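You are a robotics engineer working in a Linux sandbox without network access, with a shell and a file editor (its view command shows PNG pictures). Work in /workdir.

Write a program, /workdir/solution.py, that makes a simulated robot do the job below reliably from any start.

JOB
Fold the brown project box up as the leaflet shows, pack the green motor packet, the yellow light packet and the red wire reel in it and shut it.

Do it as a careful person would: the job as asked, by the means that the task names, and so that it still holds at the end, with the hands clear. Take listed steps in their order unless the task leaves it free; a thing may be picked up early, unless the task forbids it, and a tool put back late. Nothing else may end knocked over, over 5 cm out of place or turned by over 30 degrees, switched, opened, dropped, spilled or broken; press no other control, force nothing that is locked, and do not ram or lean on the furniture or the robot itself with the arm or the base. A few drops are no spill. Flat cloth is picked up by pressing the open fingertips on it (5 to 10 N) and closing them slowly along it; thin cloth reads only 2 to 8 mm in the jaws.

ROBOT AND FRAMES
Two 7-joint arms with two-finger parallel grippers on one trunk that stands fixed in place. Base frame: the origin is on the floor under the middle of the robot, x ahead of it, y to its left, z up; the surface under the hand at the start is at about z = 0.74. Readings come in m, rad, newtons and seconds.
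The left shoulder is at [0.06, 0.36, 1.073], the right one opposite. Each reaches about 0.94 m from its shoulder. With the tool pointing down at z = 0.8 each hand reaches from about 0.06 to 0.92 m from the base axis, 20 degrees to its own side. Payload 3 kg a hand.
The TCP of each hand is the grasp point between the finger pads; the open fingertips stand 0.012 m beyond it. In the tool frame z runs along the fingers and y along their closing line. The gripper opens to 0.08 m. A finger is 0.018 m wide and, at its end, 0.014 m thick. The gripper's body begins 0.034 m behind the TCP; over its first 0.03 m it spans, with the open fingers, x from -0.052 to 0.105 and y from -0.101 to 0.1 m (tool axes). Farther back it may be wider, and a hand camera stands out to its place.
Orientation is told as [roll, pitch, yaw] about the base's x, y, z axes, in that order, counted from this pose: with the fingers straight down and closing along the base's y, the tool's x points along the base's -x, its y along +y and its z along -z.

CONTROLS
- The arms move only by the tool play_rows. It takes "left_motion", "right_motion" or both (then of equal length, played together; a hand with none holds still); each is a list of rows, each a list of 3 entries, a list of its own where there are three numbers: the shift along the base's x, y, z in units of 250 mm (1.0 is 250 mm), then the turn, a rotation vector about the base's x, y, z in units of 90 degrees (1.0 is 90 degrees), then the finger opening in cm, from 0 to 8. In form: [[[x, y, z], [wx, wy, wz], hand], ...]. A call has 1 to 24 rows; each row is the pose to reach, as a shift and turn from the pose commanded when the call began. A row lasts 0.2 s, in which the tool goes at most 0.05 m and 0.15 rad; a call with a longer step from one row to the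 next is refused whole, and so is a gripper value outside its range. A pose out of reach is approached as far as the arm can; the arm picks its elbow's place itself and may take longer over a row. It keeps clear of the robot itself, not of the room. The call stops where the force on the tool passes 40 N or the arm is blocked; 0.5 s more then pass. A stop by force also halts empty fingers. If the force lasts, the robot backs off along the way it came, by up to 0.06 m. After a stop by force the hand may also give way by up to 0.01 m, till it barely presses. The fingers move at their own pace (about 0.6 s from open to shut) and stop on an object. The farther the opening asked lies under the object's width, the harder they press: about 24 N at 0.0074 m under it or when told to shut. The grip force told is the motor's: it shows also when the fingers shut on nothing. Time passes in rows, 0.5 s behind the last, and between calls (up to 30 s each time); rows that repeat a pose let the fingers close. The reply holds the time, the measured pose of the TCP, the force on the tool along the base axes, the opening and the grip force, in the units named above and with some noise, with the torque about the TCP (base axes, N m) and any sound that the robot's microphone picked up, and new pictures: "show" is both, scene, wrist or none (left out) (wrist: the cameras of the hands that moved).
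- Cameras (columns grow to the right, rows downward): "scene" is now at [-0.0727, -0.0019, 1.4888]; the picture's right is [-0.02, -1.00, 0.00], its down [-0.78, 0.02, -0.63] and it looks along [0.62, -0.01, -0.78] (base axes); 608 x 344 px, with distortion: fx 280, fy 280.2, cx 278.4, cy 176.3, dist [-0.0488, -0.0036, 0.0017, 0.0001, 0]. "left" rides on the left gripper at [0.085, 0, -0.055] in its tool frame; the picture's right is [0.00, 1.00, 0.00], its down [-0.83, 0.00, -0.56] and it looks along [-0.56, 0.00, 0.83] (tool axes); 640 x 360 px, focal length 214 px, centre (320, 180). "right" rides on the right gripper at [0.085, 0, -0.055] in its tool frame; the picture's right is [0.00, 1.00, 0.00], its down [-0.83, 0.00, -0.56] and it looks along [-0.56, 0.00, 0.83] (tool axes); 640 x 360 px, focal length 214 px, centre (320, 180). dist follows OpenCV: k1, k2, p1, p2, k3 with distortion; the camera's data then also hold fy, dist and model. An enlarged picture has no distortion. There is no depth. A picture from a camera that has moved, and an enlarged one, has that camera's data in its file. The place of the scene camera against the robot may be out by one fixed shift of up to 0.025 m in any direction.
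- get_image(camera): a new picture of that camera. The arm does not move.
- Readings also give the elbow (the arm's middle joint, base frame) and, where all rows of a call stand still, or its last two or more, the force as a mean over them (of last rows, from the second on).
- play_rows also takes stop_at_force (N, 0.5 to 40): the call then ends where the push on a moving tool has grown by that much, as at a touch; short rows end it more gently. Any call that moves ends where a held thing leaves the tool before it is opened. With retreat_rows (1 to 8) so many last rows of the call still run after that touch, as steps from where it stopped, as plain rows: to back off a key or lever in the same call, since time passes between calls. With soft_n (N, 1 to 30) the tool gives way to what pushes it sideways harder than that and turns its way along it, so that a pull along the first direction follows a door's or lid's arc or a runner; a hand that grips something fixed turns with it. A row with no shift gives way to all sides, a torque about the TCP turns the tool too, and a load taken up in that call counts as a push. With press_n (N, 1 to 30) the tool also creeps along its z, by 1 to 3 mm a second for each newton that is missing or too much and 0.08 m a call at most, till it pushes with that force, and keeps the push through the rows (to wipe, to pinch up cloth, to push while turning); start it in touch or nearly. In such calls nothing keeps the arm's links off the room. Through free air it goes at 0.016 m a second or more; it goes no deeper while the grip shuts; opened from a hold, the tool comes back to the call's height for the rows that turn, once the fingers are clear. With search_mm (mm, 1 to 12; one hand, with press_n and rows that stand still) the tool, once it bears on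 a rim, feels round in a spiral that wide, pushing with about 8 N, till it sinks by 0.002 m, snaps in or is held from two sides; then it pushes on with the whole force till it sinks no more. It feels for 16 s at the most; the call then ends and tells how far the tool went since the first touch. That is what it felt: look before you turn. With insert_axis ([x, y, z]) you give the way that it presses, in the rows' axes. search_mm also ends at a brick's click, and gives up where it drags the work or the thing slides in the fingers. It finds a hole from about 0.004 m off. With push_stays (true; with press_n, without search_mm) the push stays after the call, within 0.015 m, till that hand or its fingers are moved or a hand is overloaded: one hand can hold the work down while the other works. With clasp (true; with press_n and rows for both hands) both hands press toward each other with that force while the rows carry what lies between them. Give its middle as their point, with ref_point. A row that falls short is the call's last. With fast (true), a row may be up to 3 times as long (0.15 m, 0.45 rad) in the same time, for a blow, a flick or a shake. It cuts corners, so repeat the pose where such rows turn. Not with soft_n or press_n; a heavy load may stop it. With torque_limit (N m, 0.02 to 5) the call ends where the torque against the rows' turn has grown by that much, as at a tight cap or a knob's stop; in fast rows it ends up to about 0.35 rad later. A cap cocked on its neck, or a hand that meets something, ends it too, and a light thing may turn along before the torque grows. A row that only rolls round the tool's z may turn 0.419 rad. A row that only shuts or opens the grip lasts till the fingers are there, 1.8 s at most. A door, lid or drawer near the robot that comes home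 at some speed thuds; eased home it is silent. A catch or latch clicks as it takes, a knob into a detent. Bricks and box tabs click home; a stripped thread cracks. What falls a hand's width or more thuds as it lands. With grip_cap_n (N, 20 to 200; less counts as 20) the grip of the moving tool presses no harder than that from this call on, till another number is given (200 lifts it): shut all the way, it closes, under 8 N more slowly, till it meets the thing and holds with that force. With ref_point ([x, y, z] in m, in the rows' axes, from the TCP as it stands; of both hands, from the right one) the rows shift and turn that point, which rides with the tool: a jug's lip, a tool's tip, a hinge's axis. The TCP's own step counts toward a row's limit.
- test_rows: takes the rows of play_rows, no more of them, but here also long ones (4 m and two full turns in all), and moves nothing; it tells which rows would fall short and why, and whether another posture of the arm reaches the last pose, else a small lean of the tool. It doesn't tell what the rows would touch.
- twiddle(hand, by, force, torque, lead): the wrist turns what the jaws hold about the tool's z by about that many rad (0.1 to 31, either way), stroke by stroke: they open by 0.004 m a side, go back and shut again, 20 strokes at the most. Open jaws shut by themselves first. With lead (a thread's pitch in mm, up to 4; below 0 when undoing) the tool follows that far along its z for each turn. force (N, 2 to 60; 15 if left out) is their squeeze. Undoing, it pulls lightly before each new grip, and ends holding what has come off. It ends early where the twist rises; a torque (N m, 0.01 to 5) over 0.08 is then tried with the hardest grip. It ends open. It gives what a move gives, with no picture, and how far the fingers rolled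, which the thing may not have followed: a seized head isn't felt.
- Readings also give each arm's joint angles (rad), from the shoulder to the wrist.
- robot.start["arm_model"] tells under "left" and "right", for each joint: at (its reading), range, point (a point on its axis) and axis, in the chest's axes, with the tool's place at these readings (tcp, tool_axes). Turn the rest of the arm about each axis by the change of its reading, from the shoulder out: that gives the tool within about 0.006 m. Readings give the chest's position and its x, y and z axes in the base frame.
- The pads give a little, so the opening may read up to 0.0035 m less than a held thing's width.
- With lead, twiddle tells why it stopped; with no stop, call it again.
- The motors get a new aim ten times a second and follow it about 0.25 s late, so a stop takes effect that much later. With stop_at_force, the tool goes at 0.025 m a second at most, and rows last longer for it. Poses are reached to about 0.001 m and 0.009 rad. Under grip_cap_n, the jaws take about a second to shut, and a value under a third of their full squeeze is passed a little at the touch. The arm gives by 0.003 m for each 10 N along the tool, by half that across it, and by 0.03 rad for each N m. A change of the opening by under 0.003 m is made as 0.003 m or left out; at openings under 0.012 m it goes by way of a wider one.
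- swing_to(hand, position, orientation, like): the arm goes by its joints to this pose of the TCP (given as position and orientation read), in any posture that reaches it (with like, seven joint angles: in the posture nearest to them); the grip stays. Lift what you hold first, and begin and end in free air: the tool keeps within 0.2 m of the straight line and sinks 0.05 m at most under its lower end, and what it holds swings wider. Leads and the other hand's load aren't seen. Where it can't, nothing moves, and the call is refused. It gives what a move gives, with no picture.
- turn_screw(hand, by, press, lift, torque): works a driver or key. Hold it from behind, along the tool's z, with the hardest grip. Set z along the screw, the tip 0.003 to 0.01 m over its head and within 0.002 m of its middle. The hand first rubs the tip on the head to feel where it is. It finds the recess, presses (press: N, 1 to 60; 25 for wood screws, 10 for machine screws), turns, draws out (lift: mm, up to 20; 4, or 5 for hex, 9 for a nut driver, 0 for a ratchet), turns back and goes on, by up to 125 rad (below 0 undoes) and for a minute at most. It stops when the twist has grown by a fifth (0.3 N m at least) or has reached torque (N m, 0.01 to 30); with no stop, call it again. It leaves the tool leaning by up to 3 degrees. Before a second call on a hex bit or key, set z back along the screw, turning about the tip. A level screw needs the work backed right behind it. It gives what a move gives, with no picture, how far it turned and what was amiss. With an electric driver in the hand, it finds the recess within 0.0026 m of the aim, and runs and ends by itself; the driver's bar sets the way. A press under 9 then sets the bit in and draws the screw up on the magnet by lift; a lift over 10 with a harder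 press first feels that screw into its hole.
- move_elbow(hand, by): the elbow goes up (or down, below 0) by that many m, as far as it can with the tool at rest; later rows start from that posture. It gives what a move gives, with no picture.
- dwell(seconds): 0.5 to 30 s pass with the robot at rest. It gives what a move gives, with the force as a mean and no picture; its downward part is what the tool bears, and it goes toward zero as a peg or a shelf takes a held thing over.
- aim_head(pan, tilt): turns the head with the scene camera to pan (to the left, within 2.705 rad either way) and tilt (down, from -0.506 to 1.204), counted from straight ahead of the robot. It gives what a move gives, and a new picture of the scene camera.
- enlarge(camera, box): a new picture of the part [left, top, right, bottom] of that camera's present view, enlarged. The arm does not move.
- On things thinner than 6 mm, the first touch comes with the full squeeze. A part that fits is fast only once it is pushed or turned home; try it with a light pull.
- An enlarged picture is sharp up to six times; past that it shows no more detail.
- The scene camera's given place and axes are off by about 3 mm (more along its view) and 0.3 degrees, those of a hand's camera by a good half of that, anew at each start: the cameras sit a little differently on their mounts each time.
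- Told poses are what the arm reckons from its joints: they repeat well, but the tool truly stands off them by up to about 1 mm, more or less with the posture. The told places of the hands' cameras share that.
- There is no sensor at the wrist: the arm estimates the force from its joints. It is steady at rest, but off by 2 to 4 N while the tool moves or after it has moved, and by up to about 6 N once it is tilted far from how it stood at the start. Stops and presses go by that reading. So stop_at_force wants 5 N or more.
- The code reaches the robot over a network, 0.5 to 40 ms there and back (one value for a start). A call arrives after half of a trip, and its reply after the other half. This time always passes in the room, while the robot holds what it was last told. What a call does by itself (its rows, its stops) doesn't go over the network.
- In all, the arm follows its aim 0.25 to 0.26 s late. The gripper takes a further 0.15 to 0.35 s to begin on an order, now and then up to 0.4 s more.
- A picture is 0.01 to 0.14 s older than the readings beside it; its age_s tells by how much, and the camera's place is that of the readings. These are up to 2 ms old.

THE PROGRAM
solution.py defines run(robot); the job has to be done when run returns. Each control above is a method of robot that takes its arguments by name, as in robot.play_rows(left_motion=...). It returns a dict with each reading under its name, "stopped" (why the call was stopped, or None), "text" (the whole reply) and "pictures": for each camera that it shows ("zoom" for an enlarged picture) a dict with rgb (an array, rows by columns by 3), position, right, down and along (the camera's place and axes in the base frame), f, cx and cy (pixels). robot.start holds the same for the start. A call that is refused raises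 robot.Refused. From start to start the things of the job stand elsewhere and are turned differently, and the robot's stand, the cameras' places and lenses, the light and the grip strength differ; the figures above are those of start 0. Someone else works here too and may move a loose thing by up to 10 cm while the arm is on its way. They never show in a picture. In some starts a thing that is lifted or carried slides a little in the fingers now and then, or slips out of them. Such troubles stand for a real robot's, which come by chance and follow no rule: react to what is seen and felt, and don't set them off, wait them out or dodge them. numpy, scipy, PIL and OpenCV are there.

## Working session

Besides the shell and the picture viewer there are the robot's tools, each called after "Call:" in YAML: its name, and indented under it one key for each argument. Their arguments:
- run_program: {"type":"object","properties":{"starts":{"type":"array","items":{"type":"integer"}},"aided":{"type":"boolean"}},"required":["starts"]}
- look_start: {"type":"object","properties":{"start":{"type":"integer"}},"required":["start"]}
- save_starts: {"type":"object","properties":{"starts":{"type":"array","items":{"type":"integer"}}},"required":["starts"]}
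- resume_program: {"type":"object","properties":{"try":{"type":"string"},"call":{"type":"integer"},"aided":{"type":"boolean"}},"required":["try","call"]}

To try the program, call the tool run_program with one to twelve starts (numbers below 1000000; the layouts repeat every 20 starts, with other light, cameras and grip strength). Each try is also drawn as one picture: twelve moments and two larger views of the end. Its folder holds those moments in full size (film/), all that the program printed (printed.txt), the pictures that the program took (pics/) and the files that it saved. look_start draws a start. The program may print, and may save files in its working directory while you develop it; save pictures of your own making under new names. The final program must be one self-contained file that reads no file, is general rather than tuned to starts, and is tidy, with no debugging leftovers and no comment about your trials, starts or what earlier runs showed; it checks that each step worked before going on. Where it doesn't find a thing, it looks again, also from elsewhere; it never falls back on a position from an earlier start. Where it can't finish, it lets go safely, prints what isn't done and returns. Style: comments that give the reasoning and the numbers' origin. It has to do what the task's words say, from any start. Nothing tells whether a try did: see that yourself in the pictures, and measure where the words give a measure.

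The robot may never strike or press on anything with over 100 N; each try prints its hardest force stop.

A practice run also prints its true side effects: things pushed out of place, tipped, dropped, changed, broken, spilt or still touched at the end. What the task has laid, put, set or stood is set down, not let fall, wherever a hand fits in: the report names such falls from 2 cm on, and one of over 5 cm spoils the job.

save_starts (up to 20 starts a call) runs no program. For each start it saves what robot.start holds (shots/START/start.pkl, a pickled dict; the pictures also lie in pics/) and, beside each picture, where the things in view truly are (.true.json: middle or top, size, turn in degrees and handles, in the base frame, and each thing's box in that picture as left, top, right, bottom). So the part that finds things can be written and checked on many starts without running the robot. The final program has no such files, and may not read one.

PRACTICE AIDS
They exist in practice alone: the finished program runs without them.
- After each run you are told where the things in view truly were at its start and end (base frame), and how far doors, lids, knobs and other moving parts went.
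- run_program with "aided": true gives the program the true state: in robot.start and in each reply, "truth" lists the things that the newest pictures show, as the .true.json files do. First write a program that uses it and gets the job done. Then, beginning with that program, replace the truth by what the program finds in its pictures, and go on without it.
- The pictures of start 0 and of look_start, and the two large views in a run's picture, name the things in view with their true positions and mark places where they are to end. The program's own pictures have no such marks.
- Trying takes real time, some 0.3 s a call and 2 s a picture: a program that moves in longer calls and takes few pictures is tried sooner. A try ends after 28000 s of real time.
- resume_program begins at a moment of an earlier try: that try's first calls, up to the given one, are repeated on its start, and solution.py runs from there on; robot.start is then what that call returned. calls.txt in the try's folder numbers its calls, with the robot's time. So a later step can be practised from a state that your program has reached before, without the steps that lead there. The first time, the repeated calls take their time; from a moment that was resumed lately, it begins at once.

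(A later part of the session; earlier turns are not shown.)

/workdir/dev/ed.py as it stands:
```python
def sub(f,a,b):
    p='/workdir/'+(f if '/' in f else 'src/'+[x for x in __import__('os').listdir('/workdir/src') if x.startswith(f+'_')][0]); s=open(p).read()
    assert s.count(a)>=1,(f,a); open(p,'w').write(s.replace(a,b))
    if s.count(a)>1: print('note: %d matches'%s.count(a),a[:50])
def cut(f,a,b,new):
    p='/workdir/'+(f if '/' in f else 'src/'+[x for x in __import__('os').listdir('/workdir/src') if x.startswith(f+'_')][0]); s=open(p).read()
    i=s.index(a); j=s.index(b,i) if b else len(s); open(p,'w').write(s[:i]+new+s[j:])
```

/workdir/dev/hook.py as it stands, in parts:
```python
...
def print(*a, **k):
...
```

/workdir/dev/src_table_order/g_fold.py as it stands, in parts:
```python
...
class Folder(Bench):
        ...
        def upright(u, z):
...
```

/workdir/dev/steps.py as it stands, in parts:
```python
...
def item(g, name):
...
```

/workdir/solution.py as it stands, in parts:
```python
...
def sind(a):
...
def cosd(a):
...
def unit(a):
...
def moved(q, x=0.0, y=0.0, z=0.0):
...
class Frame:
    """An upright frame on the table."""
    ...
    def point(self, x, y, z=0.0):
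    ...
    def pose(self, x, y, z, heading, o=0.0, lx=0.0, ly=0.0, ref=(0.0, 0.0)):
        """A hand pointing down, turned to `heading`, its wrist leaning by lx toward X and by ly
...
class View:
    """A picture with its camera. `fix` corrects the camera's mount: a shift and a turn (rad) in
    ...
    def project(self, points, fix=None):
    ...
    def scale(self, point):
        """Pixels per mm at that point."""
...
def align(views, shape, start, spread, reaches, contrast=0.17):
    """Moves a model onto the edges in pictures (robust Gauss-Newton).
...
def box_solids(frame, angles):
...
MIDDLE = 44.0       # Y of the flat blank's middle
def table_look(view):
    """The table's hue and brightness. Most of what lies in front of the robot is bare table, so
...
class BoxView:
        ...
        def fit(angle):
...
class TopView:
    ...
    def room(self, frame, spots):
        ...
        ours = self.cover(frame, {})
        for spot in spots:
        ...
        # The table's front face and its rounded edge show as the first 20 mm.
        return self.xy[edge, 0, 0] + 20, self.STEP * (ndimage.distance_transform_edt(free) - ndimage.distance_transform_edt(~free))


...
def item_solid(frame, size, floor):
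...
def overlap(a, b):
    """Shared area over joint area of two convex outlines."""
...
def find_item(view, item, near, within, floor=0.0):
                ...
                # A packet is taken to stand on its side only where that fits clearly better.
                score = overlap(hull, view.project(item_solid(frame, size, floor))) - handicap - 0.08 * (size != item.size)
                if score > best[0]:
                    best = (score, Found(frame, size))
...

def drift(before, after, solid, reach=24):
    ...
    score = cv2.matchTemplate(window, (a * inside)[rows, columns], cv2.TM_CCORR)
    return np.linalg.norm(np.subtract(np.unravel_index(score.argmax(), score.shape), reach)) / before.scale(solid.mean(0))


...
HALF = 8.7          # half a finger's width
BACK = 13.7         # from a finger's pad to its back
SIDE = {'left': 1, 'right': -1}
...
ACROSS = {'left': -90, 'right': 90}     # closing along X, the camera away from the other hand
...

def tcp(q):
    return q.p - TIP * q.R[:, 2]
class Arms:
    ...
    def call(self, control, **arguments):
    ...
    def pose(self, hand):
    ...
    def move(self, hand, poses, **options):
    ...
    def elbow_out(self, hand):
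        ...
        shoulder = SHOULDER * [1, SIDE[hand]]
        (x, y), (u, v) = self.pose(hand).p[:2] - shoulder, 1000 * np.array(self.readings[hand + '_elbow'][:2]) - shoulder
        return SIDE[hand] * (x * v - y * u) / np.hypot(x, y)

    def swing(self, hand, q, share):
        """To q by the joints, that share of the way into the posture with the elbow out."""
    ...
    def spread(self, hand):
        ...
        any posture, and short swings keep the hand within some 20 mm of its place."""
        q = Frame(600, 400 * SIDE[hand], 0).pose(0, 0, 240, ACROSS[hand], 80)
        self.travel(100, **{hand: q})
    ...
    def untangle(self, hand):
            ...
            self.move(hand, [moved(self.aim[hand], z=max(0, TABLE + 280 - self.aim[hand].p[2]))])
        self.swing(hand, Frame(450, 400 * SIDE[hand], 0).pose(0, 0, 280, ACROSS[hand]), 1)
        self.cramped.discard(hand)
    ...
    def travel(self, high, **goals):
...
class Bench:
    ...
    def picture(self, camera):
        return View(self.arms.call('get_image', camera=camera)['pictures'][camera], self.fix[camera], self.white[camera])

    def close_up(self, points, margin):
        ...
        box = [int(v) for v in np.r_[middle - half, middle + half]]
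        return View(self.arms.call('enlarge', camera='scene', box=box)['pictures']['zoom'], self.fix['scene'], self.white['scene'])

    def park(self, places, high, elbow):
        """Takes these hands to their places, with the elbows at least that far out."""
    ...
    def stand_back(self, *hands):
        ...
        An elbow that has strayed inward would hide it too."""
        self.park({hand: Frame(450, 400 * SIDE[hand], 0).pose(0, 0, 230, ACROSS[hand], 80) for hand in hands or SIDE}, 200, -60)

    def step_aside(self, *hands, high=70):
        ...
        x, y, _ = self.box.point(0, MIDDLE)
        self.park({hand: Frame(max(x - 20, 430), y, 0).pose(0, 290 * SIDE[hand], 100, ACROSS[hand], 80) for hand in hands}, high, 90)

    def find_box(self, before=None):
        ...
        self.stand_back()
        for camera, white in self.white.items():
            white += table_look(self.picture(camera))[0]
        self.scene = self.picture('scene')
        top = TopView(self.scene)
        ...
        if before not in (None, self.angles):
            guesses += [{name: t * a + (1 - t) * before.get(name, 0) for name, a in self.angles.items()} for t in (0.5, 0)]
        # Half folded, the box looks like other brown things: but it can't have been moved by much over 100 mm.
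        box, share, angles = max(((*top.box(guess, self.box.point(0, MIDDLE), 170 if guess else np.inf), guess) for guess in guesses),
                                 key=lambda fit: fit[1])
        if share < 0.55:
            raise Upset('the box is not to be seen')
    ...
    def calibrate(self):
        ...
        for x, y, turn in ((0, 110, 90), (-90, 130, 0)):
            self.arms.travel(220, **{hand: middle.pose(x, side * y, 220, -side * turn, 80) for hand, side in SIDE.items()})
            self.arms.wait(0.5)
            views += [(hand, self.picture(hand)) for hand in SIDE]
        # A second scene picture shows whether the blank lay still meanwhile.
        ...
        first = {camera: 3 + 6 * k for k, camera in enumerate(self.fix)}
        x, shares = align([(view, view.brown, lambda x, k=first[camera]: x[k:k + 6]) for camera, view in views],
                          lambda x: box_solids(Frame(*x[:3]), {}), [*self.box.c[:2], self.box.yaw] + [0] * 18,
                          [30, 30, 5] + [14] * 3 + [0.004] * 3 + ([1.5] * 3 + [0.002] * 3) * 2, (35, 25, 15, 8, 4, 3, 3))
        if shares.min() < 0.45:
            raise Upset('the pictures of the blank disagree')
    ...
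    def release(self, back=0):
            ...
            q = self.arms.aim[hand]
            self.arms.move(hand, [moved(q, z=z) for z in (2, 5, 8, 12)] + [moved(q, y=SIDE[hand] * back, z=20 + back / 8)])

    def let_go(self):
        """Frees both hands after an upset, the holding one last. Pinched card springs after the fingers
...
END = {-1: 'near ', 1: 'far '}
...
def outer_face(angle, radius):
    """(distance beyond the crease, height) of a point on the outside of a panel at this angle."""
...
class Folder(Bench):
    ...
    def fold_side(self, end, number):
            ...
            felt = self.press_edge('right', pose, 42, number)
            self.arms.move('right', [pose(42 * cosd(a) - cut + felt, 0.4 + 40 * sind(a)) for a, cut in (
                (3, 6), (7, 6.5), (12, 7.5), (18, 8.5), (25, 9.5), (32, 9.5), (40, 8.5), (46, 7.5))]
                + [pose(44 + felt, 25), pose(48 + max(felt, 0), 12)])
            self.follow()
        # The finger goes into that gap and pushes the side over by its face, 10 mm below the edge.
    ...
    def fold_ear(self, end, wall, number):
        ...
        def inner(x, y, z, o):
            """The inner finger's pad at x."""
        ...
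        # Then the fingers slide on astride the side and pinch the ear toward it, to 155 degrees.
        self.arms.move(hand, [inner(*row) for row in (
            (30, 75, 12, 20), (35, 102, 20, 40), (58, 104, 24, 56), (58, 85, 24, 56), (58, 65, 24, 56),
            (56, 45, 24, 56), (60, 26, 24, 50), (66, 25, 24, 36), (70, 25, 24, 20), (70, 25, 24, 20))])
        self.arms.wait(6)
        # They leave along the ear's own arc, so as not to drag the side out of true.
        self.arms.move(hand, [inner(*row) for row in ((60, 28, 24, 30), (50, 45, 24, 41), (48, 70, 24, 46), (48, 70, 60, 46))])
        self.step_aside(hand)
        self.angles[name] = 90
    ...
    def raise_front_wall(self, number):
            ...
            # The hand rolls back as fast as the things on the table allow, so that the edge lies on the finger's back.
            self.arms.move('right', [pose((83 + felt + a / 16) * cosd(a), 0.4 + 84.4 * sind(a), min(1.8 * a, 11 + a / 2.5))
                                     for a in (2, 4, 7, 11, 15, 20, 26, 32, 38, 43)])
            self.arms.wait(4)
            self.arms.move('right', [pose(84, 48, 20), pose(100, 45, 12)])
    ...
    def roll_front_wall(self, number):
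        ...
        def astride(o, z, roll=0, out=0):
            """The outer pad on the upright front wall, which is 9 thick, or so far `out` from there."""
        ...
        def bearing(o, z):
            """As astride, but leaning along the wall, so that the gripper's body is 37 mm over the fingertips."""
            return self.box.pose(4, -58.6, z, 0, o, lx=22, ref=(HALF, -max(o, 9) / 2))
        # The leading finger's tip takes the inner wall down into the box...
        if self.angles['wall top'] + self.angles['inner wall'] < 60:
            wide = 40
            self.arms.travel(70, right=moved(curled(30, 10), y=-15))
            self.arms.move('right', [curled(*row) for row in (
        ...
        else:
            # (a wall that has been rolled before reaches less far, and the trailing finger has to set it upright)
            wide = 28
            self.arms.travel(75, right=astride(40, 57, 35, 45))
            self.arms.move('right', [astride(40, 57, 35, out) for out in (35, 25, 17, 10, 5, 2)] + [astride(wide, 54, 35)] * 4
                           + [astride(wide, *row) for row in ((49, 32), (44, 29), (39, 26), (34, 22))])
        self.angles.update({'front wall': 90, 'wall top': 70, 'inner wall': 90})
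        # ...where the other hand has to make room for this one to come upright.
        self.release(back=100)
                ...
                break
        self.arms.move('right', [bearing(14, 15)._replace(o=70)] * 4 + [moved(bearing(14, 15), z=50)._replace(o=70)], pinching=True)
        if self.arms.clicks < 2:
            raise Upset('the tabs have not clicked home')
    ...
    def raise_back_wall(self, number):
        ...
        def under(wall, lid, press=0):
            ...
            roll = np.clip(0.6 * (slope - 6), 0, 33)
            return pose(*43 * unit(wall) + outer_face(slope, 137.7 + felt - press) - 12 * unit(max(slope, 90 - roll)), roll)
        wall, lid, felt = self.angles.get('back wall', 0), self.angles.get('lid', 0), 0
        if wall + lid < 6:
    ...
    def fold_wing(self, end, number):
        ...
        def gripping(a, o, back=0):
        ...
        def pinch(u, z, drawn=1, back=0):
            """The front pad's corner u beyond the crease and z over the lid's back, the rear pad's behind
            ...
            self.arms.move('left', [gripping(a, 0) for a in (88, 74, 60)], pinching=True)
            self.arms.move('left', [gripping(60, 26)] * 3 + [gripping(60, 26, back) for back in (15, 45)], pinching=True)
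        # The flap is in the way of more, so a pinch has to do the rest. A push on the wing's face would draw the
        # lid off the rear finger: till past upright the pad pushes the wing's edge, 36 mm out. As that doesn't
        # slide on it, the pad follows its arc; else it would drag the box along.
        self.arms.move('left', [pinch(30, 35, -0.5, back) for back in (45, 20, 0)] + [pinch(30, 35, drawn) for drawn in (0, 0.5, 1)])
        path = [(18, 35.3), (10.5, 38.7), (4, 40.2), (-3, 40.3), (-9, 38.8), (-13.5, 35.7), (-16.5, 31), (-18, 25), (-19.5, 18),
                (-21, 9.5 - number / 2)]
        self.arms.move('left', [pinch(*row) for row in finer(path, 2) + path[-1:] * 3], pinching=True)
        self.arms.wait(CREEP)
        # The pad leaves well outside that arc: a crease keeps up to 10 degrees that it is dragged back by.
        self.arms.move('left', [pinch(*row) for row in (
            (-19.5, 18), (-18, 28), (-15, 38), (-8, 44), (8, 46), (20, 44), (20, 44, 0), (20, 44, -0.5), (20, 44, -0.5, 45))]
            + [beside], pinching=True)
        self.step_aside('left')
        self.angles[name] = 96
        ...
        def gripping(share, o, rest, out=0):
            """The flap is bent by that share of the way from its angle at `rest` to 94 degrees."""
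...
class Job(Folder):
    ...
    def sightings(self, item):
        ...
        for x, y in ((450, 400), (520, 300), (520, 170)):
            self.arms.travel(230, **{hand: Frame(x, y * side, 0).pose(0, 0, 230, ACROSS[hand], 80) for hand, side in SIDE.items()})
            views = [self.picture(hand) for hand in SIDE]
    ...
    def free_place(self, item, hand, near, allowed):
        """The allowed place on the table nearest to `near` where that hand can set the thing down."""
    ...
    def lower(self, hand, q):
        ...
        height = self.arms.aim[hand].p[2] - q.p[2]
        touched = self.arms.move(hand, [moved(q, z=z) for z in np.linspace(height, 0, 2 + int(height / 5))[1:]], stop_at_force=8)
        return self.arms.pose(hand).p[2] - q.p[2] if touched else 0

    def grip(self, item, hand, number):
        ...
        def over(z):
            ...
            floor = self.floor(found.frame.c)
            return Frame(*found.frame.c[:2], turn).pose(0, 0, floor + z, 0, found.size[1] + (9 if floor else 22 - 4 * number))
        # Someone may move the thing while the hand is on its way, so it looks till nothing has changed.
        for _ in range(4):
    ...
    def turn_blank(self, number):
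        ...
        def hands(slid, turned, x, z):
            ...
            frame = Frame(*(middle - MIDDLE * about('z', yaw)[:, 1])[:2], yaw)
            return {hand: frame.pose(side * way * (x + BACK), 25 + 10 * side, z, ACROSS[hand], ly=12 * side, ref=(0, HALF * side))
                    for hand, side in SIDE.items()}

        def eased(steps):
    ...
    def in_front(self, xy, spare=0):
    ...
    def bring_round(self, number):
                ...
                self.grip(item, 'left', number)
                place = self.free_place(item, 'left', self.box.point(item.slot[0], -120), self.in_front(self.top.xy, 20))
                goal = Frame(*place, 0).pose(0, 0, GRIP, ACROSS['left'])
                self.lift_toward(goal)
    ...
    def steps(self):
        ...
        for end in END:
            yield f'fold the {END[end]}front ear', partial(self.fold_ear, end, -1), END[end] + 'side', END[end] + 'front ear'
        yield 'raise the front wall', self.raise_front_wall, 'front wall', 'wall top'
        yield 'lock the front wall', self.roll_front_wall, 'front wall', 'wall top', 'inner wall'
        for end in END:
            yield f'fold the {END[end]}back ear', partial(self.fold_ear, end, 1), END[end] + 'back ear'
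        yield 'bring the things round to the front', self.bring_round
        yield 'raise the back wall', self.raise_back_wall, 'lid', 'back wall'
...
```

```bash
cd /workdir; cp -r src dev/src_095; cp solution.py /tmp/before.py; cat > /tmp/e.py <<'EOF'
exec(open('/workdir/dev/ed.py').read())
sub('d', '''        return self.xy[edge, 0, 0] + 20, self.STEP * (ndimage.distance_transform_edt(free) - ndimage.distance_transform_edt(~free))
''', '''        return (self.xy[edge, 0, 0] + 20,
                self.STEP * (ndimage.distance_transform_edt(free) - ndimage.distance_transform_edt(~free)))
''')
sub('d', '''                score = overlap(hull, view.project(item_solid(frame, size, floor))) - handicap - 0.08 * (size != item.size)
''', '''                score = (overlap(hull, view.project(item_solid(frame, size, floor)))
                         - handicap - 0.08 * (size != item.size))
''')
sub('d', '''    return np.linalg.norm(np.subtract(np.unravel_index(score.argmax(), score.shape), reach)) / before.scale(solid.mean(0))
''', '''    shift = np.subtract(np.unravel_index(score.argmax(), score.shape), reach)
    return np.linalg.norm(shift) / before.scale(solid.mean(0))
''')
sub('e', '''        (x, y), (u, v) = self.pose(hand).p[:2] - shoulder, 1000 * np.array(self.readings[hand + '_elbow'][:2]) - shoulder
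''', '''        x, y = self.pose(hand).p[:2] - shoulder
        u, v = 1000 * np.array(self.readings[hand + '_elbow'][:2]) - shoulder
''')
sub('e', '''def tcp(q):''', '''def hovering(hand, x, y, z):
    """An open hand that points down, closes along x and stands y to its own side."""
    return Frame(x, y * SIDE[hand], 0).pose(0, 0, z, ACROSS[hand], 80)


def tcp(q):''')
sub('e', "q = Frame(600, 400 * SIDE[hand], 0).pose(0, 0, 240, ACROSS[hand], 80)", "q = hovering(hand, 600, 400, 240)")
sub('e', "self.swing(hand, Frame(450, 400 * SIDE[hand], 0).pose(0, 0, 280, ACROSS[hand]), 1)", "self.swing(hand, hovering(hand, 450, 400, 280), 1)")
sub('f', '''        return View(self.arms.call('get_image', camera=camera)['pictures'][camera], self.fix[camera], self.white[camera])
''', '''        picture = self.arms.call('get_image', camera=camera)['pictures'][camera]
        return View(picture, self.fix[camera], self.white[camera])
''')
sub('f', '''        return View(self.arms.call('enlarge', camera='scene', box=box)['pictures']['zoom'], self.fix['scene'], self.white['scene'])
''', '''        picture = self.arms.call('enlarge', camera='scene', box=box)['pictures']['zoom']
        return View(picture, self.fix['scene'], self.white['scene'])
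''')
sub('f', "self.park({hand: Frame(450, 400 * SIDE[hand], 0).pose(0, 0, 230, ACROSS[hand], 80) for hand in hands or SIDE}, 200, -60)",
 "self.park({hand: hovering(hand, 450, 400, 230) for hand in hands or SIDE}, 200, -60)")
sub('f', "self.park({hand: Frame(max(x - 20, 430), y, 0).pose(0, 290 * SIDE[hand], 100, ACROSS[hand], 80) for hand in hands}, high, 90)",
 "self.park({hand: hovering(hand, max(x - 20, 430), 290 + y * SIDE[hand], 100) for hand in hands}, high, 90)")
sub('f', '''        for camera, white in self.white.items():
            white += table_look(self.picture(camera))[0]
''', '''        for camera in self.white:
            self.white[camera] += table_look(self.picture(camera))[0]
''')
sub('f', '''            guesses += [{name: t * a + (1 - t) * before.get(name, 0) for name, a in self.angles.items()} for t in (0.5, 0)]
''', '''            guesses += [{name: t * a + (1 - t) * before.get(name, 0) for name, a in self.angles.items()}
                        for t in (0.5, 0)]
''')
sub('f', '''        box, share, angles = max(((*top.box(guess, self.box.point(0, MIDDLE), 170 if guess else np.inf), guess) for guess in guesses),
                                 key=lambda fit: fit[1])
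''', '''        fits = [(*top.box(guess, self.box.point(0, MIDDLE), 170 if guess else np.inf), guess) for guess in guesses]
        box, share, angles = max(fits, key=lambda fit: fit[1])
''')
sub('f', '''            self.arms.travel(220, **{hand: middle.pose(x, side * y, 220, -side * turn, 80) for hand, side in SIDE.items()})
''', '''            self.arms.travel(220, **{hand: middle.pose(x, side * y, 220, -side * turn, 80)
                                     for hand, side in SIDE.items()})
''')
sub('f', '''        x, shares = align([(view, view.brown, lambda x, k=first[camera]: x[k:k + 6]) for camera, view in views],
                          lambda x: box_solids(Frame(*x[:3]), {}), [*self.box.c[:2], self.box.yaw] + [0] * 18,
                          [30, 30, 5] + [14] * 3 + [0.004] * 3 + ([1.5] * 3 + [0.002] * 3) * 2, (35, 25, 15, 8, 4, 3, 3))
''', '''        spread = [30, 30, 5] + [14] * 3 + [0.004] * 3 + ([1.5] * 3 + [0.002] * 3) * 2
        x, shares = align([(view, view.brown, lambda x, k=first[camera]: x[k:k + 6]) for camera, view in views],
                          lambda x: box_solids(Frame(*x[:3]), {}), [*self.box.c[:2], self.box.yaw] + [0] * 18,
                          spread, (35, 25, 15, 8, 4, 3, 3))
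''')
sub('f', '''            self.arms.move(hand, [moved(q, z=z) for z in (2, 5, 8, 12)] + [moved(q, y=SIDE[hand] * back, z=20 + back / 8)])
''', '''            self.arms.move(hand, [moved(q, z=z) for z in (2, 5, 8, 12)]
                           + [moved(q, y=SIDE[hand] * back, z=20 + back / 8)])
''')
sub('g', '''        self.arms.move(hand, [inner(*row) for row in ((60, 28, 24, 30), (50, 45, 24, 41), (48, 70, 24, 46), (48, 70, 60, 46))])
''', '''        self.arms.move(hand, [inner(*row) for row in (
            (60, 28, 24, 30), (50, 45, 24, 41), (48, 70, 24, 46), (48, 70, 60, 46))])
''')
sub('g', '''            self.arms.move('right', [pose((83 + felt + a / 16) * cosd(a), 0.4 + 84.4 * sind(a), min(1.8 * a, 11 + a / 2.5))
                                     for a in (2, 4, 7, 11, 15, 20, 26, 32, 38, 43)])
''', '''            self.arms.move('right', [
                pose((83 + felt + a / 16) * cosd(a), 0.4 + 84.4 * sind(a), min(1.8 * a, 11 + a / 2.5))
                for a in (2, 4, 7, 11, 15, 20, 26, 32, 38, 43)])
''')
sub('g', "# (a wall that has been rolled before reaches less far, and the trailing finger has to set it upright)", "# A wall that has been rolled before reaches less far, and the trailing finger has to set it upright.")
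sub('g', "        # The leading finger's tip takes the inner wall down into the box...\n        if self.angles['wall top'] + self.angles['inner wall'] < 60:\n", "        if self.angles['wall top'] + self.angles['inner wall'] < 60:\n            # The leading finger's tip takes the inner wall down into the box.\n")
sub('g', "# ...where the other hand has to make room for this one to come upright.", "# The other hand has to make room for this one to come upright.")
sub('g', '''            self.arms.move('right', [astride(40, 57, 35, out) for out in (35, 25, 17, 10, 5, 2)] + [astride(wide, 54, 35)] * 4
''', '''            self.arms.move('right', [astride(40, 57, 35, out) for out in (35, 25, 17, 10, 5, 2)]
                           + [astride(wide, 54, 35)] * 4
''')
sub('g', '''        self.arms.move('right', [bearing(14, 15)._replace(o=70)] * 4 + [moved(bearing(14, 15), z=50)._replace(o=70)], pinching=True)
''', '''        opened = bearing(14, 15)._replace(o=70)
        self.arms.move('right', [opened] * 4 + [moved(opened, z=50)], pinching=True)
''')
sub('g', '''            return pose(*43 * unit(wall) + outer_face(slope, 137.7 + felt - press) - 12 * unit(max(slope, 90 - roll)), roll)
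''', '''            edge = 43 * unit(wall) + outer_face(slope, 137.7 + felt - press)
            return pose(*edge - 12 * unit(max(slope, 90 - roll)), roll)
''')
sub('g', '''            self.arms.move('left', [gripping(60, 26)] * 3 + [gripping(60, 26, back) for back in (15, 45)], pinching=True)
''', '''            self.arms.move('left', [gripping(60, 26, back) for back in (0, 0, 0, 15, 45)], pinching=True)
''')
sub('g', '''        self.arms.move('left', [pinch(30, 35, -0.5, back) for back in (45, 20, 0)] + [pinch(30, 35, drawn) for drawn in (0, 0.5, 1)])
        path = [(18, 35.3), (10.5, 38.7), (4, 40.2), (-3, 40.3), (-9, 38.8), (-13.5, 35.7), (-16.5, 31), (-18, 25), (-19.5, 18),
                (-21, 9.5 - number / 2)]
''', '''        self.arms.move('left', [pinch(30, 35, -0.5, back) for back in (45, 20, 0)]
                       + [pinch(30, 35, drawn) for drawn in (0, 0.5, 1)])
        path = [(18, 35.3), (10.5, 38.7), (4, 40.2), (-3, 40.3), (-9, 38.8), (-13.5, 35.7), (-16.5, 31), (-18, 25),
                (-19.5, 18), (-21, 9.5 - number / 2)]
''')
sub('g', '''            (-19.5, 18), (-18, 28), (-15, 38), (-8, 44), (8, 46), (20, 44), (20, 44, 0), (20, 44, -0.5), (20, 44, -0.5, 45))]
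            + [beside], pinching=True)
''', '''            (-19.5, 18), (-18, 28), (-15, 38), (-8, 44), (8, 46), (20, 44), (20, 44, 0), (20, 44, -0.5),
            (20, 44, -0.5, 45))] + [beside], pinching=True)
''')
sub('h', "self.arms.travel(230, **{hand: Frame(x, y * side, 0).pose(0, 0, 230, ACROSS[hand], 80) for hand, side in SIDE.items()})", "self.arms.travel(230, **{hand: hovering(hand, x, y, 230) for hand in SIDE})")
sub('h', '''        touched = self.arms.move(hand, [moved(q, z=z) for z in np.linspace(height, 0, 2 + int(height / 5))[1:]], stop_at_force=8)
''', '''        way = [moved(q, z=z) for z in np.linspace(height, 0, 2 + int(height / 5))[1:]]
        touched = self.arms.move(hand, way, stop_at_force=8)
''')
sub('h', '''            return Frame(*found.frame.c[:2], turn).pose(0, 0, floor + z, 0, found.size[1] + (9 if floor else 22 - 4 * number))
''', '''            opening = found.size[1] + (9 if floor else 22 - 4 * number)
            return Frame(*found.frame.c[:2], turn).pose(0, 0, floor + z, 0, opening)
''')
sub('h', '''            return {hand: frame.pose(side * way * (x + BACK), 25 + 10 * side, z, ACROSS[hand], ly=12 * side, ref=(0, HALF * side))
                    for hand, side in SIDE.items()}
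''', '''            return {hand: frame.pose(side * way * (x + BACK), 25 + 10 * side, z, ACROSS[hand],
                                     ly=12 * side, ref=(0, HALF * side)) for hand, side in SIDE.items()}
''')
sub('h', '''                place = self.free_place(item, 'left', self.box.point(item.slot[0], -120), self.in_front(self.top.xy, 20))
''', '''                near = self.box.point(item.slot[0], -120)
                place = self.free_place(item, 'left', near, self.in_front(self.top.xy, 20))
''')
sub('h', '''            yield f'fold the {END[end]}front ear', partial(self.fold_ear, end, -1), END[end] + 'side', END[end] + 'front ear'
''', '''            ear = END[end] + 'front ear'
            yield f'fold the {ear}', partial(self.fold_ear, end, -1), END[end] + 'side', ear
''')
sub('h', '''            yield f'fold the {END[end]}back ear', partial(self.fold_ear, end, 1), END[end] + 'back ear'
''', '''            ear = END[end] + 'back ear'
            yield f'fold the {ear}', partial(self.fold_ear, end, 1), ear
''')
EOF
python3 /tmp/e.py; dev/build final; python3 /tmp/unused.py; awk 'length>120 {print NR": "$0}' solution.py; diff <(python3 -c "import ast;print(ast.unparse(ast.parse(open('/tmp/before.py').read())))") <(python3 -c "import ast;print(ast.unparse(ast.parse(open('/workdir/solution.py').read())))") | cut -c1-200
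```

```text
1552 lines
unused def run
roll_front_wall unused {'number'}
fold_flap unused {'number'}
survey unused {'number'}
428c428,429
<     return np.linalg.norm(np.subtract(np.unravel_index(score.argmax(), score.shape), reach)) / before.scale(solid.mean(0))
---
>     shift = np.subtract(np.unravel_index(score.argmax(), score.shape), reach)
>     return np.linalg.norm(shift) / before.scale(solid.mean(0))
444a446,449
> def hovering(hand, x, y, z):
>     """An open hand that points down, closes along x and stands y to its own side."""
>     return Frame(x, y * SIDE[hand], 0).pose(0, 0, z, ACROSS[hand], 80)
> 
526c531,532
<         (x, y), (u, v) = (self.pose(hand).p[:2] - shoulder, 1000 * np.array(self.readings[hand + '_elbow'][:2]) - shoulder)
---
>         x, y = self.pose(hand).p[:2] - shoulder
>         u, v = 1000 * np.array(self.readings[hand + '_elbow'][:2]) - shoulder
538c544
<         q = Frame(600, 400 * SIDE[hand], 0).pose(0, 0, 240, ACROSS[hand], 80)
---
>         q = hovering(hand, 600, 400, 240)
547c553
<         self.swing(hand, Frame(450, 400 * SIDE[hand], 0).pose(0, 0, 280, ACROSS[hand]), 1)
---
>         self.swing(hand, hovering(hand, 450, 400, 280), 1)
580c586,587
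<         return View(self.arms.call('get_image', camera=camera)['pictures'][camera], self.fix[camera], self.white[camera])
---
>         picture = self.arms.call('get_image', camera=camera)['pictures'][camera]
>         return View(picture, self.fix[camera], self.white[camera])
588c595,596
<         return View(self.arms.call('enlarge', camera='scene', box=box)['pictures']['zoom'], self.fix['scene'], self.white['scene'])
---
>         picture = self.arms.call('enlarge', camera='scene', box=box)['pictures']['zoom']
>         return View(picture, self.fix['scene'], self.white['scene'])
601c609
<         self.park({hand: Frame(450, 400 * SIDE[hand], 0).pose(0, 0, 230, ACROSS[hand], 80) for hand in hands or SIDE}, 200, -60)
---
>         self.park({hand: hovering(hand, 450, 400, 230) for hand in hands or SIDE}, 200, -60)
607c615
<         self.park({hand: Frame(max(x - 20, 430), y, 0).pose(0, 290 * SIDE[hand], 100, ACROSS[hand], 80) for hand in hands}, high, 90)
---
>         self.park({hand: hovering(hand, max(x - 20, 430), 290 + y * SIDE[hand], 100) for hand in hands}, high, 90)
612,613c620,621
<         for camera, white in self.white.items():
<             white += table_look(self.picture(camera))[0]
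---
>         for camera in self.white:
>             self.white[camera] += table_look(self.picture(camera))[0]
619c627,628
<         box, share, angles = max(((*top.box(guess, self.box.point(0, MIDDLE), 170 if guess else np.inf), guess) for guess in guesses), key=lambda fit: fit[1])
---
>         fits = [(*top.box(guess, self.box.point(0, MIDDLE), 170 if guess else np.inf), guess) for guess in guesses]
>         box, share, angles = max(fits, key=lambda fit: fit[1])
642c651,652
<         x, shares = align([(view, view.brown, lambda x, k=first[camera]: x[k:k + 6]) for camera, view in views], lambda x: box_solids(Frame(*x[:3]), {}), [*self.box.c[:2], self.box.yaw] + [0] * 18, 
---
>         spread = [30, 30, 5] + [14] * 3 + [0.004] * 3 + ([1.5] * 3 + [0.002] * 3) * 2
>         x, shares = align([(view, view.brown, lambda x, k=first[camera]: x[k:k + 6]) for camera, view in views], lambda x: box_solids(Frame(*x[:3]), {}), [*self.box.c[:2], self.box.yaw] + [0] * 18, 
899c909,910
<         self.arms.move('right', [bearing(14, 15)._replace(o=70)] * 4 + [moved(bearing(14, 15), z=50)._replace(o=70)], pinching=True)
---
>         opened = bearing(14, 15)._replace(o=70)
>         self.arms.move('right', [opened] * 4 + [moved(opened, z=50)], pinching=True)
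918c929,930
<             return pose(*43 * unit(wall) + outer_face(slope, 137.7 + felt - press) - 12 * unit(max(slope, 90 - roll)), roll)
---
>             edge = 43 * unit(wall) + outer_face(slope, 137.7 + felt - press)
>             return pose(*edge - 12 * unit(max(slope, 90 - roll)), roll)
973c985
<             self.arms.move('left', [gripping(60, 26)] * 3 + [gripping(60, 26, back) for back in (15, 45)], pinching=True)
---
>             self.arms.move('left', [gripping(60, 26, back) for back in (0, 0, 0, 15, 45)], pinching=True)
1091c1103
<             self.arms.travel(230, **{hand: Frame(x, y * side, 0).pose(0, 0, 230, ACROSS[hand], 80) for hand, side in SIDE.items()})
---
>             self.arms.travel(230, **{hand: hovering(hand, x, y, 230) for hand in SIDE})
1136c1148,1149
<         touched = self.arms.move(hand, [moved(q, z=z) for z in np.linspace(height, 0, 2 + int(height / 5))[1:]], stop_at_force=8)
---
>         way = [moved(q, z=z) for z in np.linspace(height, 0, 2 + int(height / 5))[1:]]
>         touched = self.arms.move(hand, way, stop_at_force=8)
1147c1160,1161
<             return Frame(*found.frame.c[:2], turn).pose(0, 0, floor + z, 0, found.size[1] + (9 if floor else 22 - 4 * number))
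---
>             opening = found.size[1] + (9 if floor else 22 - 4 * number)
>             return Frame(*found.frame.c[:2], turn).pose(0, 0, floor + z, 0, opening)
1254c1268,1269
<                 place = self.free_place(item, 'left', self.box.point(item.slot[0], -120), self.in_front(self.top.xy, 20))
---
>                 near = self.box.point(item.slot[0], -120)
>                 place = self.free_place(item, 'left', near, self.in_front(self.top.xy, 20))
1291c1306,1307
<             yield (f'fold the {END[end]}front ear', partial(self.fold_ear, end, -1), END[end] + 'side', END[end] + 'front ear')
---
>             ear = END[end] + 'front ear'
>             yield (f'fold the {ear}', partial(self.fold_ear, end, -1), END[end] + 'side', ear)
1295c1311,1312
<             yield (f'fold the {END[end]}back ear', partial(self.fold_ear, end, 1), END[end] + 'back ear')
---
>             ear = END[end] + 'back ear'
>             yield (f'fold the {ear}', partial(self.fold_ear, end, 1), ear)
```

Call:
run_program:
  starts: [2008,2009,2012,2013,2014,2016,2017,2018,2007,2015,2001,2006]
  aided: false

```text
start 2008: the program ran to its end; ended at 728 s after 378 calls; force stops 0; side effects: none; picture: runs/096_start2008/film.png
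truly, at the start (base frame, m): brown project box middle [0.605, -0.054, 0.741], turned 90.0 degrees; green motor packet middle [0.36, 0.096, 0.75], turned 10.0 degrees; brown project box inside top [0.603, -0.054, 0.743], turned 90.0 degrees; yellow light packet middle [0.485, 0.291, 0.749], turned -142.0 degrees; red wire reel middle [0.48, -0.232, 0.75], turned 27.0 degrees; brown project box left side middle [0.605, -0.165, 0.741], turned to 0.0 degrees (shut 90.0, open 0.0); brown project box left back ear middle [0.527, -0.165, 0.741], turned to 0.0 degrees (shut 90.0, open 0.0); brown project box left front ear middle [0.685, -0.165, 0.741], turned to -0.0 degrees (shut 90.0, open 0.0); brown project box left lid wing middle [0.451, -0.154, 0.741], turned to 0.0 degrees (shut 90.0, open 0.0); deck spacer middle [0.486, 0.52, 0.766], turned 90.0 degrees; brown project box right back ear middle [0.528, 0.056, 0.741], turned to 0.0 degrees (shut 90.0, open 0.0); brown project box right side middle [0.605, 0.056, 0.741], turned to 0.0 degrees (shut 90.0, open 0.0); brown project box back wall middle [0.527, -0.054, 0.741], turned to -0.0 degrees (shut 90.0, open 0.0); brown project box front wall middle [0.683, -0.055, 0.741], turned to -0.0 degrees (shut 90.0, open 0.0); brass thumb nut middle [0.426, 0.52, 0.754], turned 90.0 degrees; brown project box wall top middle [0.708, -0.055, 0.741], turned to -0.0 degrees (shut 90.0, open 0.0)
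truly, at the end (base frame, m): brown project box middle [0.526, -0.058, 0.741], turned 2.0 degrees; green motor packet middle [0.564, -0.071, 0.753], turned -88.0 degrees; yellow light packet middle [0.49, -0.073, 0.752], turned 92.0 degrees; deck spacer middle [0.486, 0.52, 0.766], turned 90.0 degrees; brass thumb nut middle [0.426, 0.52, 0.754], turned 90.0 degrees; rover battery middle [0.366, 0.527, 0.755], turned -90.0 degrees; deck spacer middle [0.486, 0.57, 0.766], turned 90.0 degrees; brass thumb nut middle [0.426, 0.57, 0.754], turned 90.0 degrees; rover parts board middle [0.421, 0.595, 0.752], turned -90.0 degrees; rover battery middle [0.366, 0.595, 0.755], turned -90.0 degrees; rover deck middle [0.606, 0.606, 0.763], turned 0.0 degrees; brown project box wall top middle [0.528, -0.112, 0.785], turned to 87.5 degrees (shut 90.0, open 0.0); brown project box left front ear middle [0.466, -0.114, 0.762], turned to 89.6 degrees (shut 90.0, open 0.0); brown project box front wall middle [0.528, -0.115, 0.763], turned to 89.3 degrees (shut 90.0, open 0.0); brown project box inner wall middle [0.527, -0.108, 0.764], turned to 91.7 degrees (shut 90.0, open 0.0); brown project box lid flap middle [0.527, -0.103, 0.767], turned to 86.4 degrees (shut 90.0, open 0.0)
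truly, parts that move: brown project box left side turns from 90 (shut) to 0 (open) degrees: 0 at the start, -0.2 to 150.1 on the way, 91.5 at the end; brown project box left back ear turns from 90 (shut) to 0 (open) degrees: 0 at the start, -35.2 to 156 on the way, 89.4 at the end; brown project box left front ear turns from 90 (shut) to 0 (open) degrees: -0 at the start, -34.6 to 155.8 on the way, 89.6 at the end; brown project box left lid wing turns from 90 (shut) to 0 (open) degrees: 0 at the start, -0.3 to 161.7 on the way, 95.7 at the end; brown project box right back ear turns from 90 (shut) to 0 (open) degrees: 0 at the start, -28.1 to 155.2 on the way, 89.3 at the end; brown project box right side turns from 90 (shut) to 0 (open) degrees: 0 at the start, 0 to 148.3 on the way, 89.2 at the end; brown project box back wall turns from 90 (shut) to 0 (open) degrees: -0 at the start, -0.3 to 90.6 on the way, 86.5 at the end; brown project box front wall turns from 90 (shut) to 0 (open) degrees: -0 at the start, -0 to 90.6 on the way, 89.3 at the end

start 2009: the program ran to its end; ended at 732 s after 377 calls; force stops 0; side effects: none; picture: runs/096_start2009/film.png
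truly, at the start (base frame, m): brown project box middle [0.623, -0.005, 0.741], turned 48.0 degrees; green motor packet middle [0.579, 0.338, 0.75], turned -173.0 degrees; brown project box inside top [0.621, -0.004, 0.743], turned 48.0 degrees; yellow light packet middle [0.697, 0.212, 0.749], turned -85.0 degrees; red wire reel middle [0.441, -0.156, 0.75], turned 62.0 degrees; brown project box right lid wing middle [0.574, 0.172, 0.741], turned to 0.0 degrees (shut 90.0, open 0.0); brown project box lid flap middle [0.458, 0.141, 0.741], turned to 0.0 degrees (shut 90.0, open 0.0); brown project box lid middle [0.509, 0.095, 0.741], turned to -0.0 degrees (shut 90.0, open 0.0); brown project box left front ear middle [0.609, -0.141, 0.741], turned to -0.0 degrees (shut 90.0, open 0.0); brown project box right back ear middle [0.638, 0.129, 0.741], turned to 0.0 degrees (shut 90.0, open 0.0); brown project box inner wall middle [0.718, -0.09, 0.741], turned to 0.0 degrees (shut 90.0, open 0.0); brown project box wall top middle [0.7, -0.074, 0.741], turned to -0.0 degrees (shut 90.0, open 0.0); brown project box front wall middle [0.681, -0.057, 0.741], turned to -0.0 degrees (shut 90.0, open 0.0); box leaflet middle [0.914, -0.088, 0.873], turned -87.0 degrees; brown project box left side middle [0.549, -0.088, 0.741], turned to 0.0 degrees (shut 90.0, open 0.0); brown project box back wall middle [0.564, 0.047, 0.741], turned to -0.0 degrees (shut 90.0, open 0.0)
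truly, at the end (base frame, m): brown project box middle [0.526, -0.064, 0.741], turned 2.0 degrees; yellow light packet middle [0.489, -0.081, 0.752], turned -88.0 degrees; rover battery middle [0.466, 0.527, 0.755], turned -90.0 degrees; brass thumb nut middle [0.526, 0.52, 0.754], turned 90.0 degrees; deck spacer middle [0.586, 0.52, 0.766], turned 90.0 degrees; brass thumb nut middle [0.526, 0.57, 0.754], turned 90.0 degrees; rover battery middle [0.466, 0.595, 0.755], turned -90.0 degrees; rover parts board middle [0.521, 0.595, 0.752], turned -90.0 degrees; brown project box wall top middle [0.528, -0.117, 0.784], turned to 94.9 degrees (shut 90.0, open 0.0); brown project box front wall middle [0.528, -0.121, 0.763], turned to 89.4 degrees (shut 90.0, open 0.0); brown project box inner wall middle [0.528, -0.114, 0.763], turned to 84.1 degrees (shut 90.0, open 0.0); brown project box lid flap middle [0.527, -0.109, 0.767], turned to 86.3 degrees (shut 90.0, open 0.0); brown project box right front ear middle [0.589, -0.115, 0.763], turned to 89.6 degrees (shut 90.0, open 0.0); rover deck middle [0.706, 0.606, 0.763], turned 0.0 degrees; brown project box left side middle [0.437, -0.067, 0.763], turned to 91.5 degrees (shut 90.0, open 0.0); brown project box left lid wing middle [0.443, -0.062, 0.769], turned to 95.7 degrees (shut 90.0, open 0.0)
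truly, parts that move: brown project box right lid wing turns from 90 (shut) to 0 (open) degrees: 0 at the start, -0.2 to 163.6 on the way, 97 at the end; brown project box lid flap turns from 90 (shut) to 0 (open) degrees: 0 at the start, 0 to 100.4 on the way, 86.3 at the end; brown project box lid turns from 90 (shut) to 0 (open) degrees: -0 at the start, -0.1 to 93.1 on the way, 93.1 at the end; brown project box left front ear turns from 90 (shut) to 0 (open) degrees: -0 at the start, -28 to 155.3 on the way, 89.6 at the end; brown project box right back ear turns from 90 (shut) to 0 (open) degrees: 0 at the start, -29.3 to 156.3 on the way, 89.3 at the end; brown project box inner wall turns from 90 (shut) to 0 (open) degrees: 0 at the start, -0.3 to 106.9 on the way, 84.1 at the end; brown project box wall top turns from 90 (shut) to 0 (open) degrees: -0 at the start, -0.7 to 97.5 on the way, 94.9 at the end; brown project box front wall turns from 90 (shut) to 0 (open) degrees: -0 at the start, -0 to 90.8 on the way, 89.4 at the end

start 2012: the program ran to its end; ended at 803 s after 430 calls; force stops 0; side effects: none; picture: runs/096_start2012/film.png
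truly, at the start (base frame, m): brown project box middle [0.451, 0.11, 0.741], turned -84.0 degrees; green motor packet middle [0.377, 0.332, 0.75], turned 10.0 degrees; brown project box inside top [0.453, 0.11, 0.743], turned -84.0 degrees; yellow light packet middle [0.587, 0.305, 0.749], turned -114.0 degrees; red wire reel middle [0.461, -0.101, 0.75], turned 112.0 degrees; box leaflet middle [0.832, -0.059, 0.873], turned -91.0 degrees; brown project box right back ear middle [0.54, 0.008, 0.741], turned to 0.0 degrees (shut 90.0, open 0.0); brown project box right lid wing middle [0.614, 0.026, 0.741], turned to 0.0 degrees (shut 90.0, open 0.0); brown project box right side middle [0.462, 0.0, 0.741], turned to 0.0 degrees (shut 90.0, open 0.0); deck spacer middle [0.486, 0.62, 0.766], turned 90.0 degrees; brown project box left back ear middle [0.517, 0.227, 0.741], turned to 0.0 degrees (shut 90.0, open 0.0); brown project box left lid wing middle [0.594, 0.225, 0.741], turned to 0.0 degrees (shut 90.0, open 0.0); brown project box lid middle [0.602, 0.125, 0.741], turned to -0.0 degrees (shut 90.0, open 0.0); brass thumb nut middle [0.426, 0.62, 0.754], turned 90.0 degrees; brown project box back wall middle [0.529, 0.118, 0.741], turned to -0.0 degrees (shut 90.0, open 0.0); brown project box left side middle [0.44, 0.22, 0.741], turned to 0.0 degrees (shut 90.0, open 0.0)
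truly, at the end (base frame, m): brown project box middle [0.473, -0.102, 0.741], turned -2.0 degrees; brown project box inside top [0.473, -0.1, 0.743], turned -2.0 degrees; yellow light packet middle [0.437, -0.115, 0.752], turned -91.0 degrees; brown project box wall top middle [0.472, -0.155, 0.784], turned to 90.7 degrees (shut 90.0, open 0.0); brown project box front wall middle [0.472, -0.158, 0.763], turned to 89.3 degrees (shut 90.0, open 0.0); brown project box inner wall middle [0.472, -0.151, 0.763], turned to 88.4 degrees (shut 90.0, open 0.0); brown project box lid flap middle [0.472, -0.147, 0.767], turned to 86.4 degrees (shut 90.0, open 0.0); brown project box right front ear middle [0.533, -0.157, 0.762], turned to 89.6 degrees (shut 90.0, open 0.0); brown project box lid middle [0.473, -0.094, 0.784], turned to 93.0 degrees (shut 90.0, open 0.0); brown project box left lid wing middle [0.391, -0.095, 0.769], turned to 96.2 degrees (shut 90.0, open 0.0); brown project box left side middle [0.384, -0.099, 0.763], turned to 89.8 degrees (shut 90.0, open 0.0); rover parts board middle [0.421, 0.695, 0.752], turned -90.0 degrees; brown project box right lid wing middle [0.557, -0.099, 0.769], turned to 94.5 degrees (shut 90.0, open 0.0); brown project box right side middle [0.562, -0.104, 0.763], turned to 91.5 degrees (shut 90.0, open 0.0); rover deck middle [0.606, 0.706, 0.763], turned 0.0 degrees; green club t-shirt middle [0.558, -0.719, 0.742], its own corners (two of the hem, then the upper outer ends) [[0.341, -0.905, 0.742], [0.312, -0.574, 0.742], [0.65, -0.458, 0.743], [0.694, -0.961, 0.743]], the middle of its top edge [0.759, -0.701, 0.742], 100% lying open
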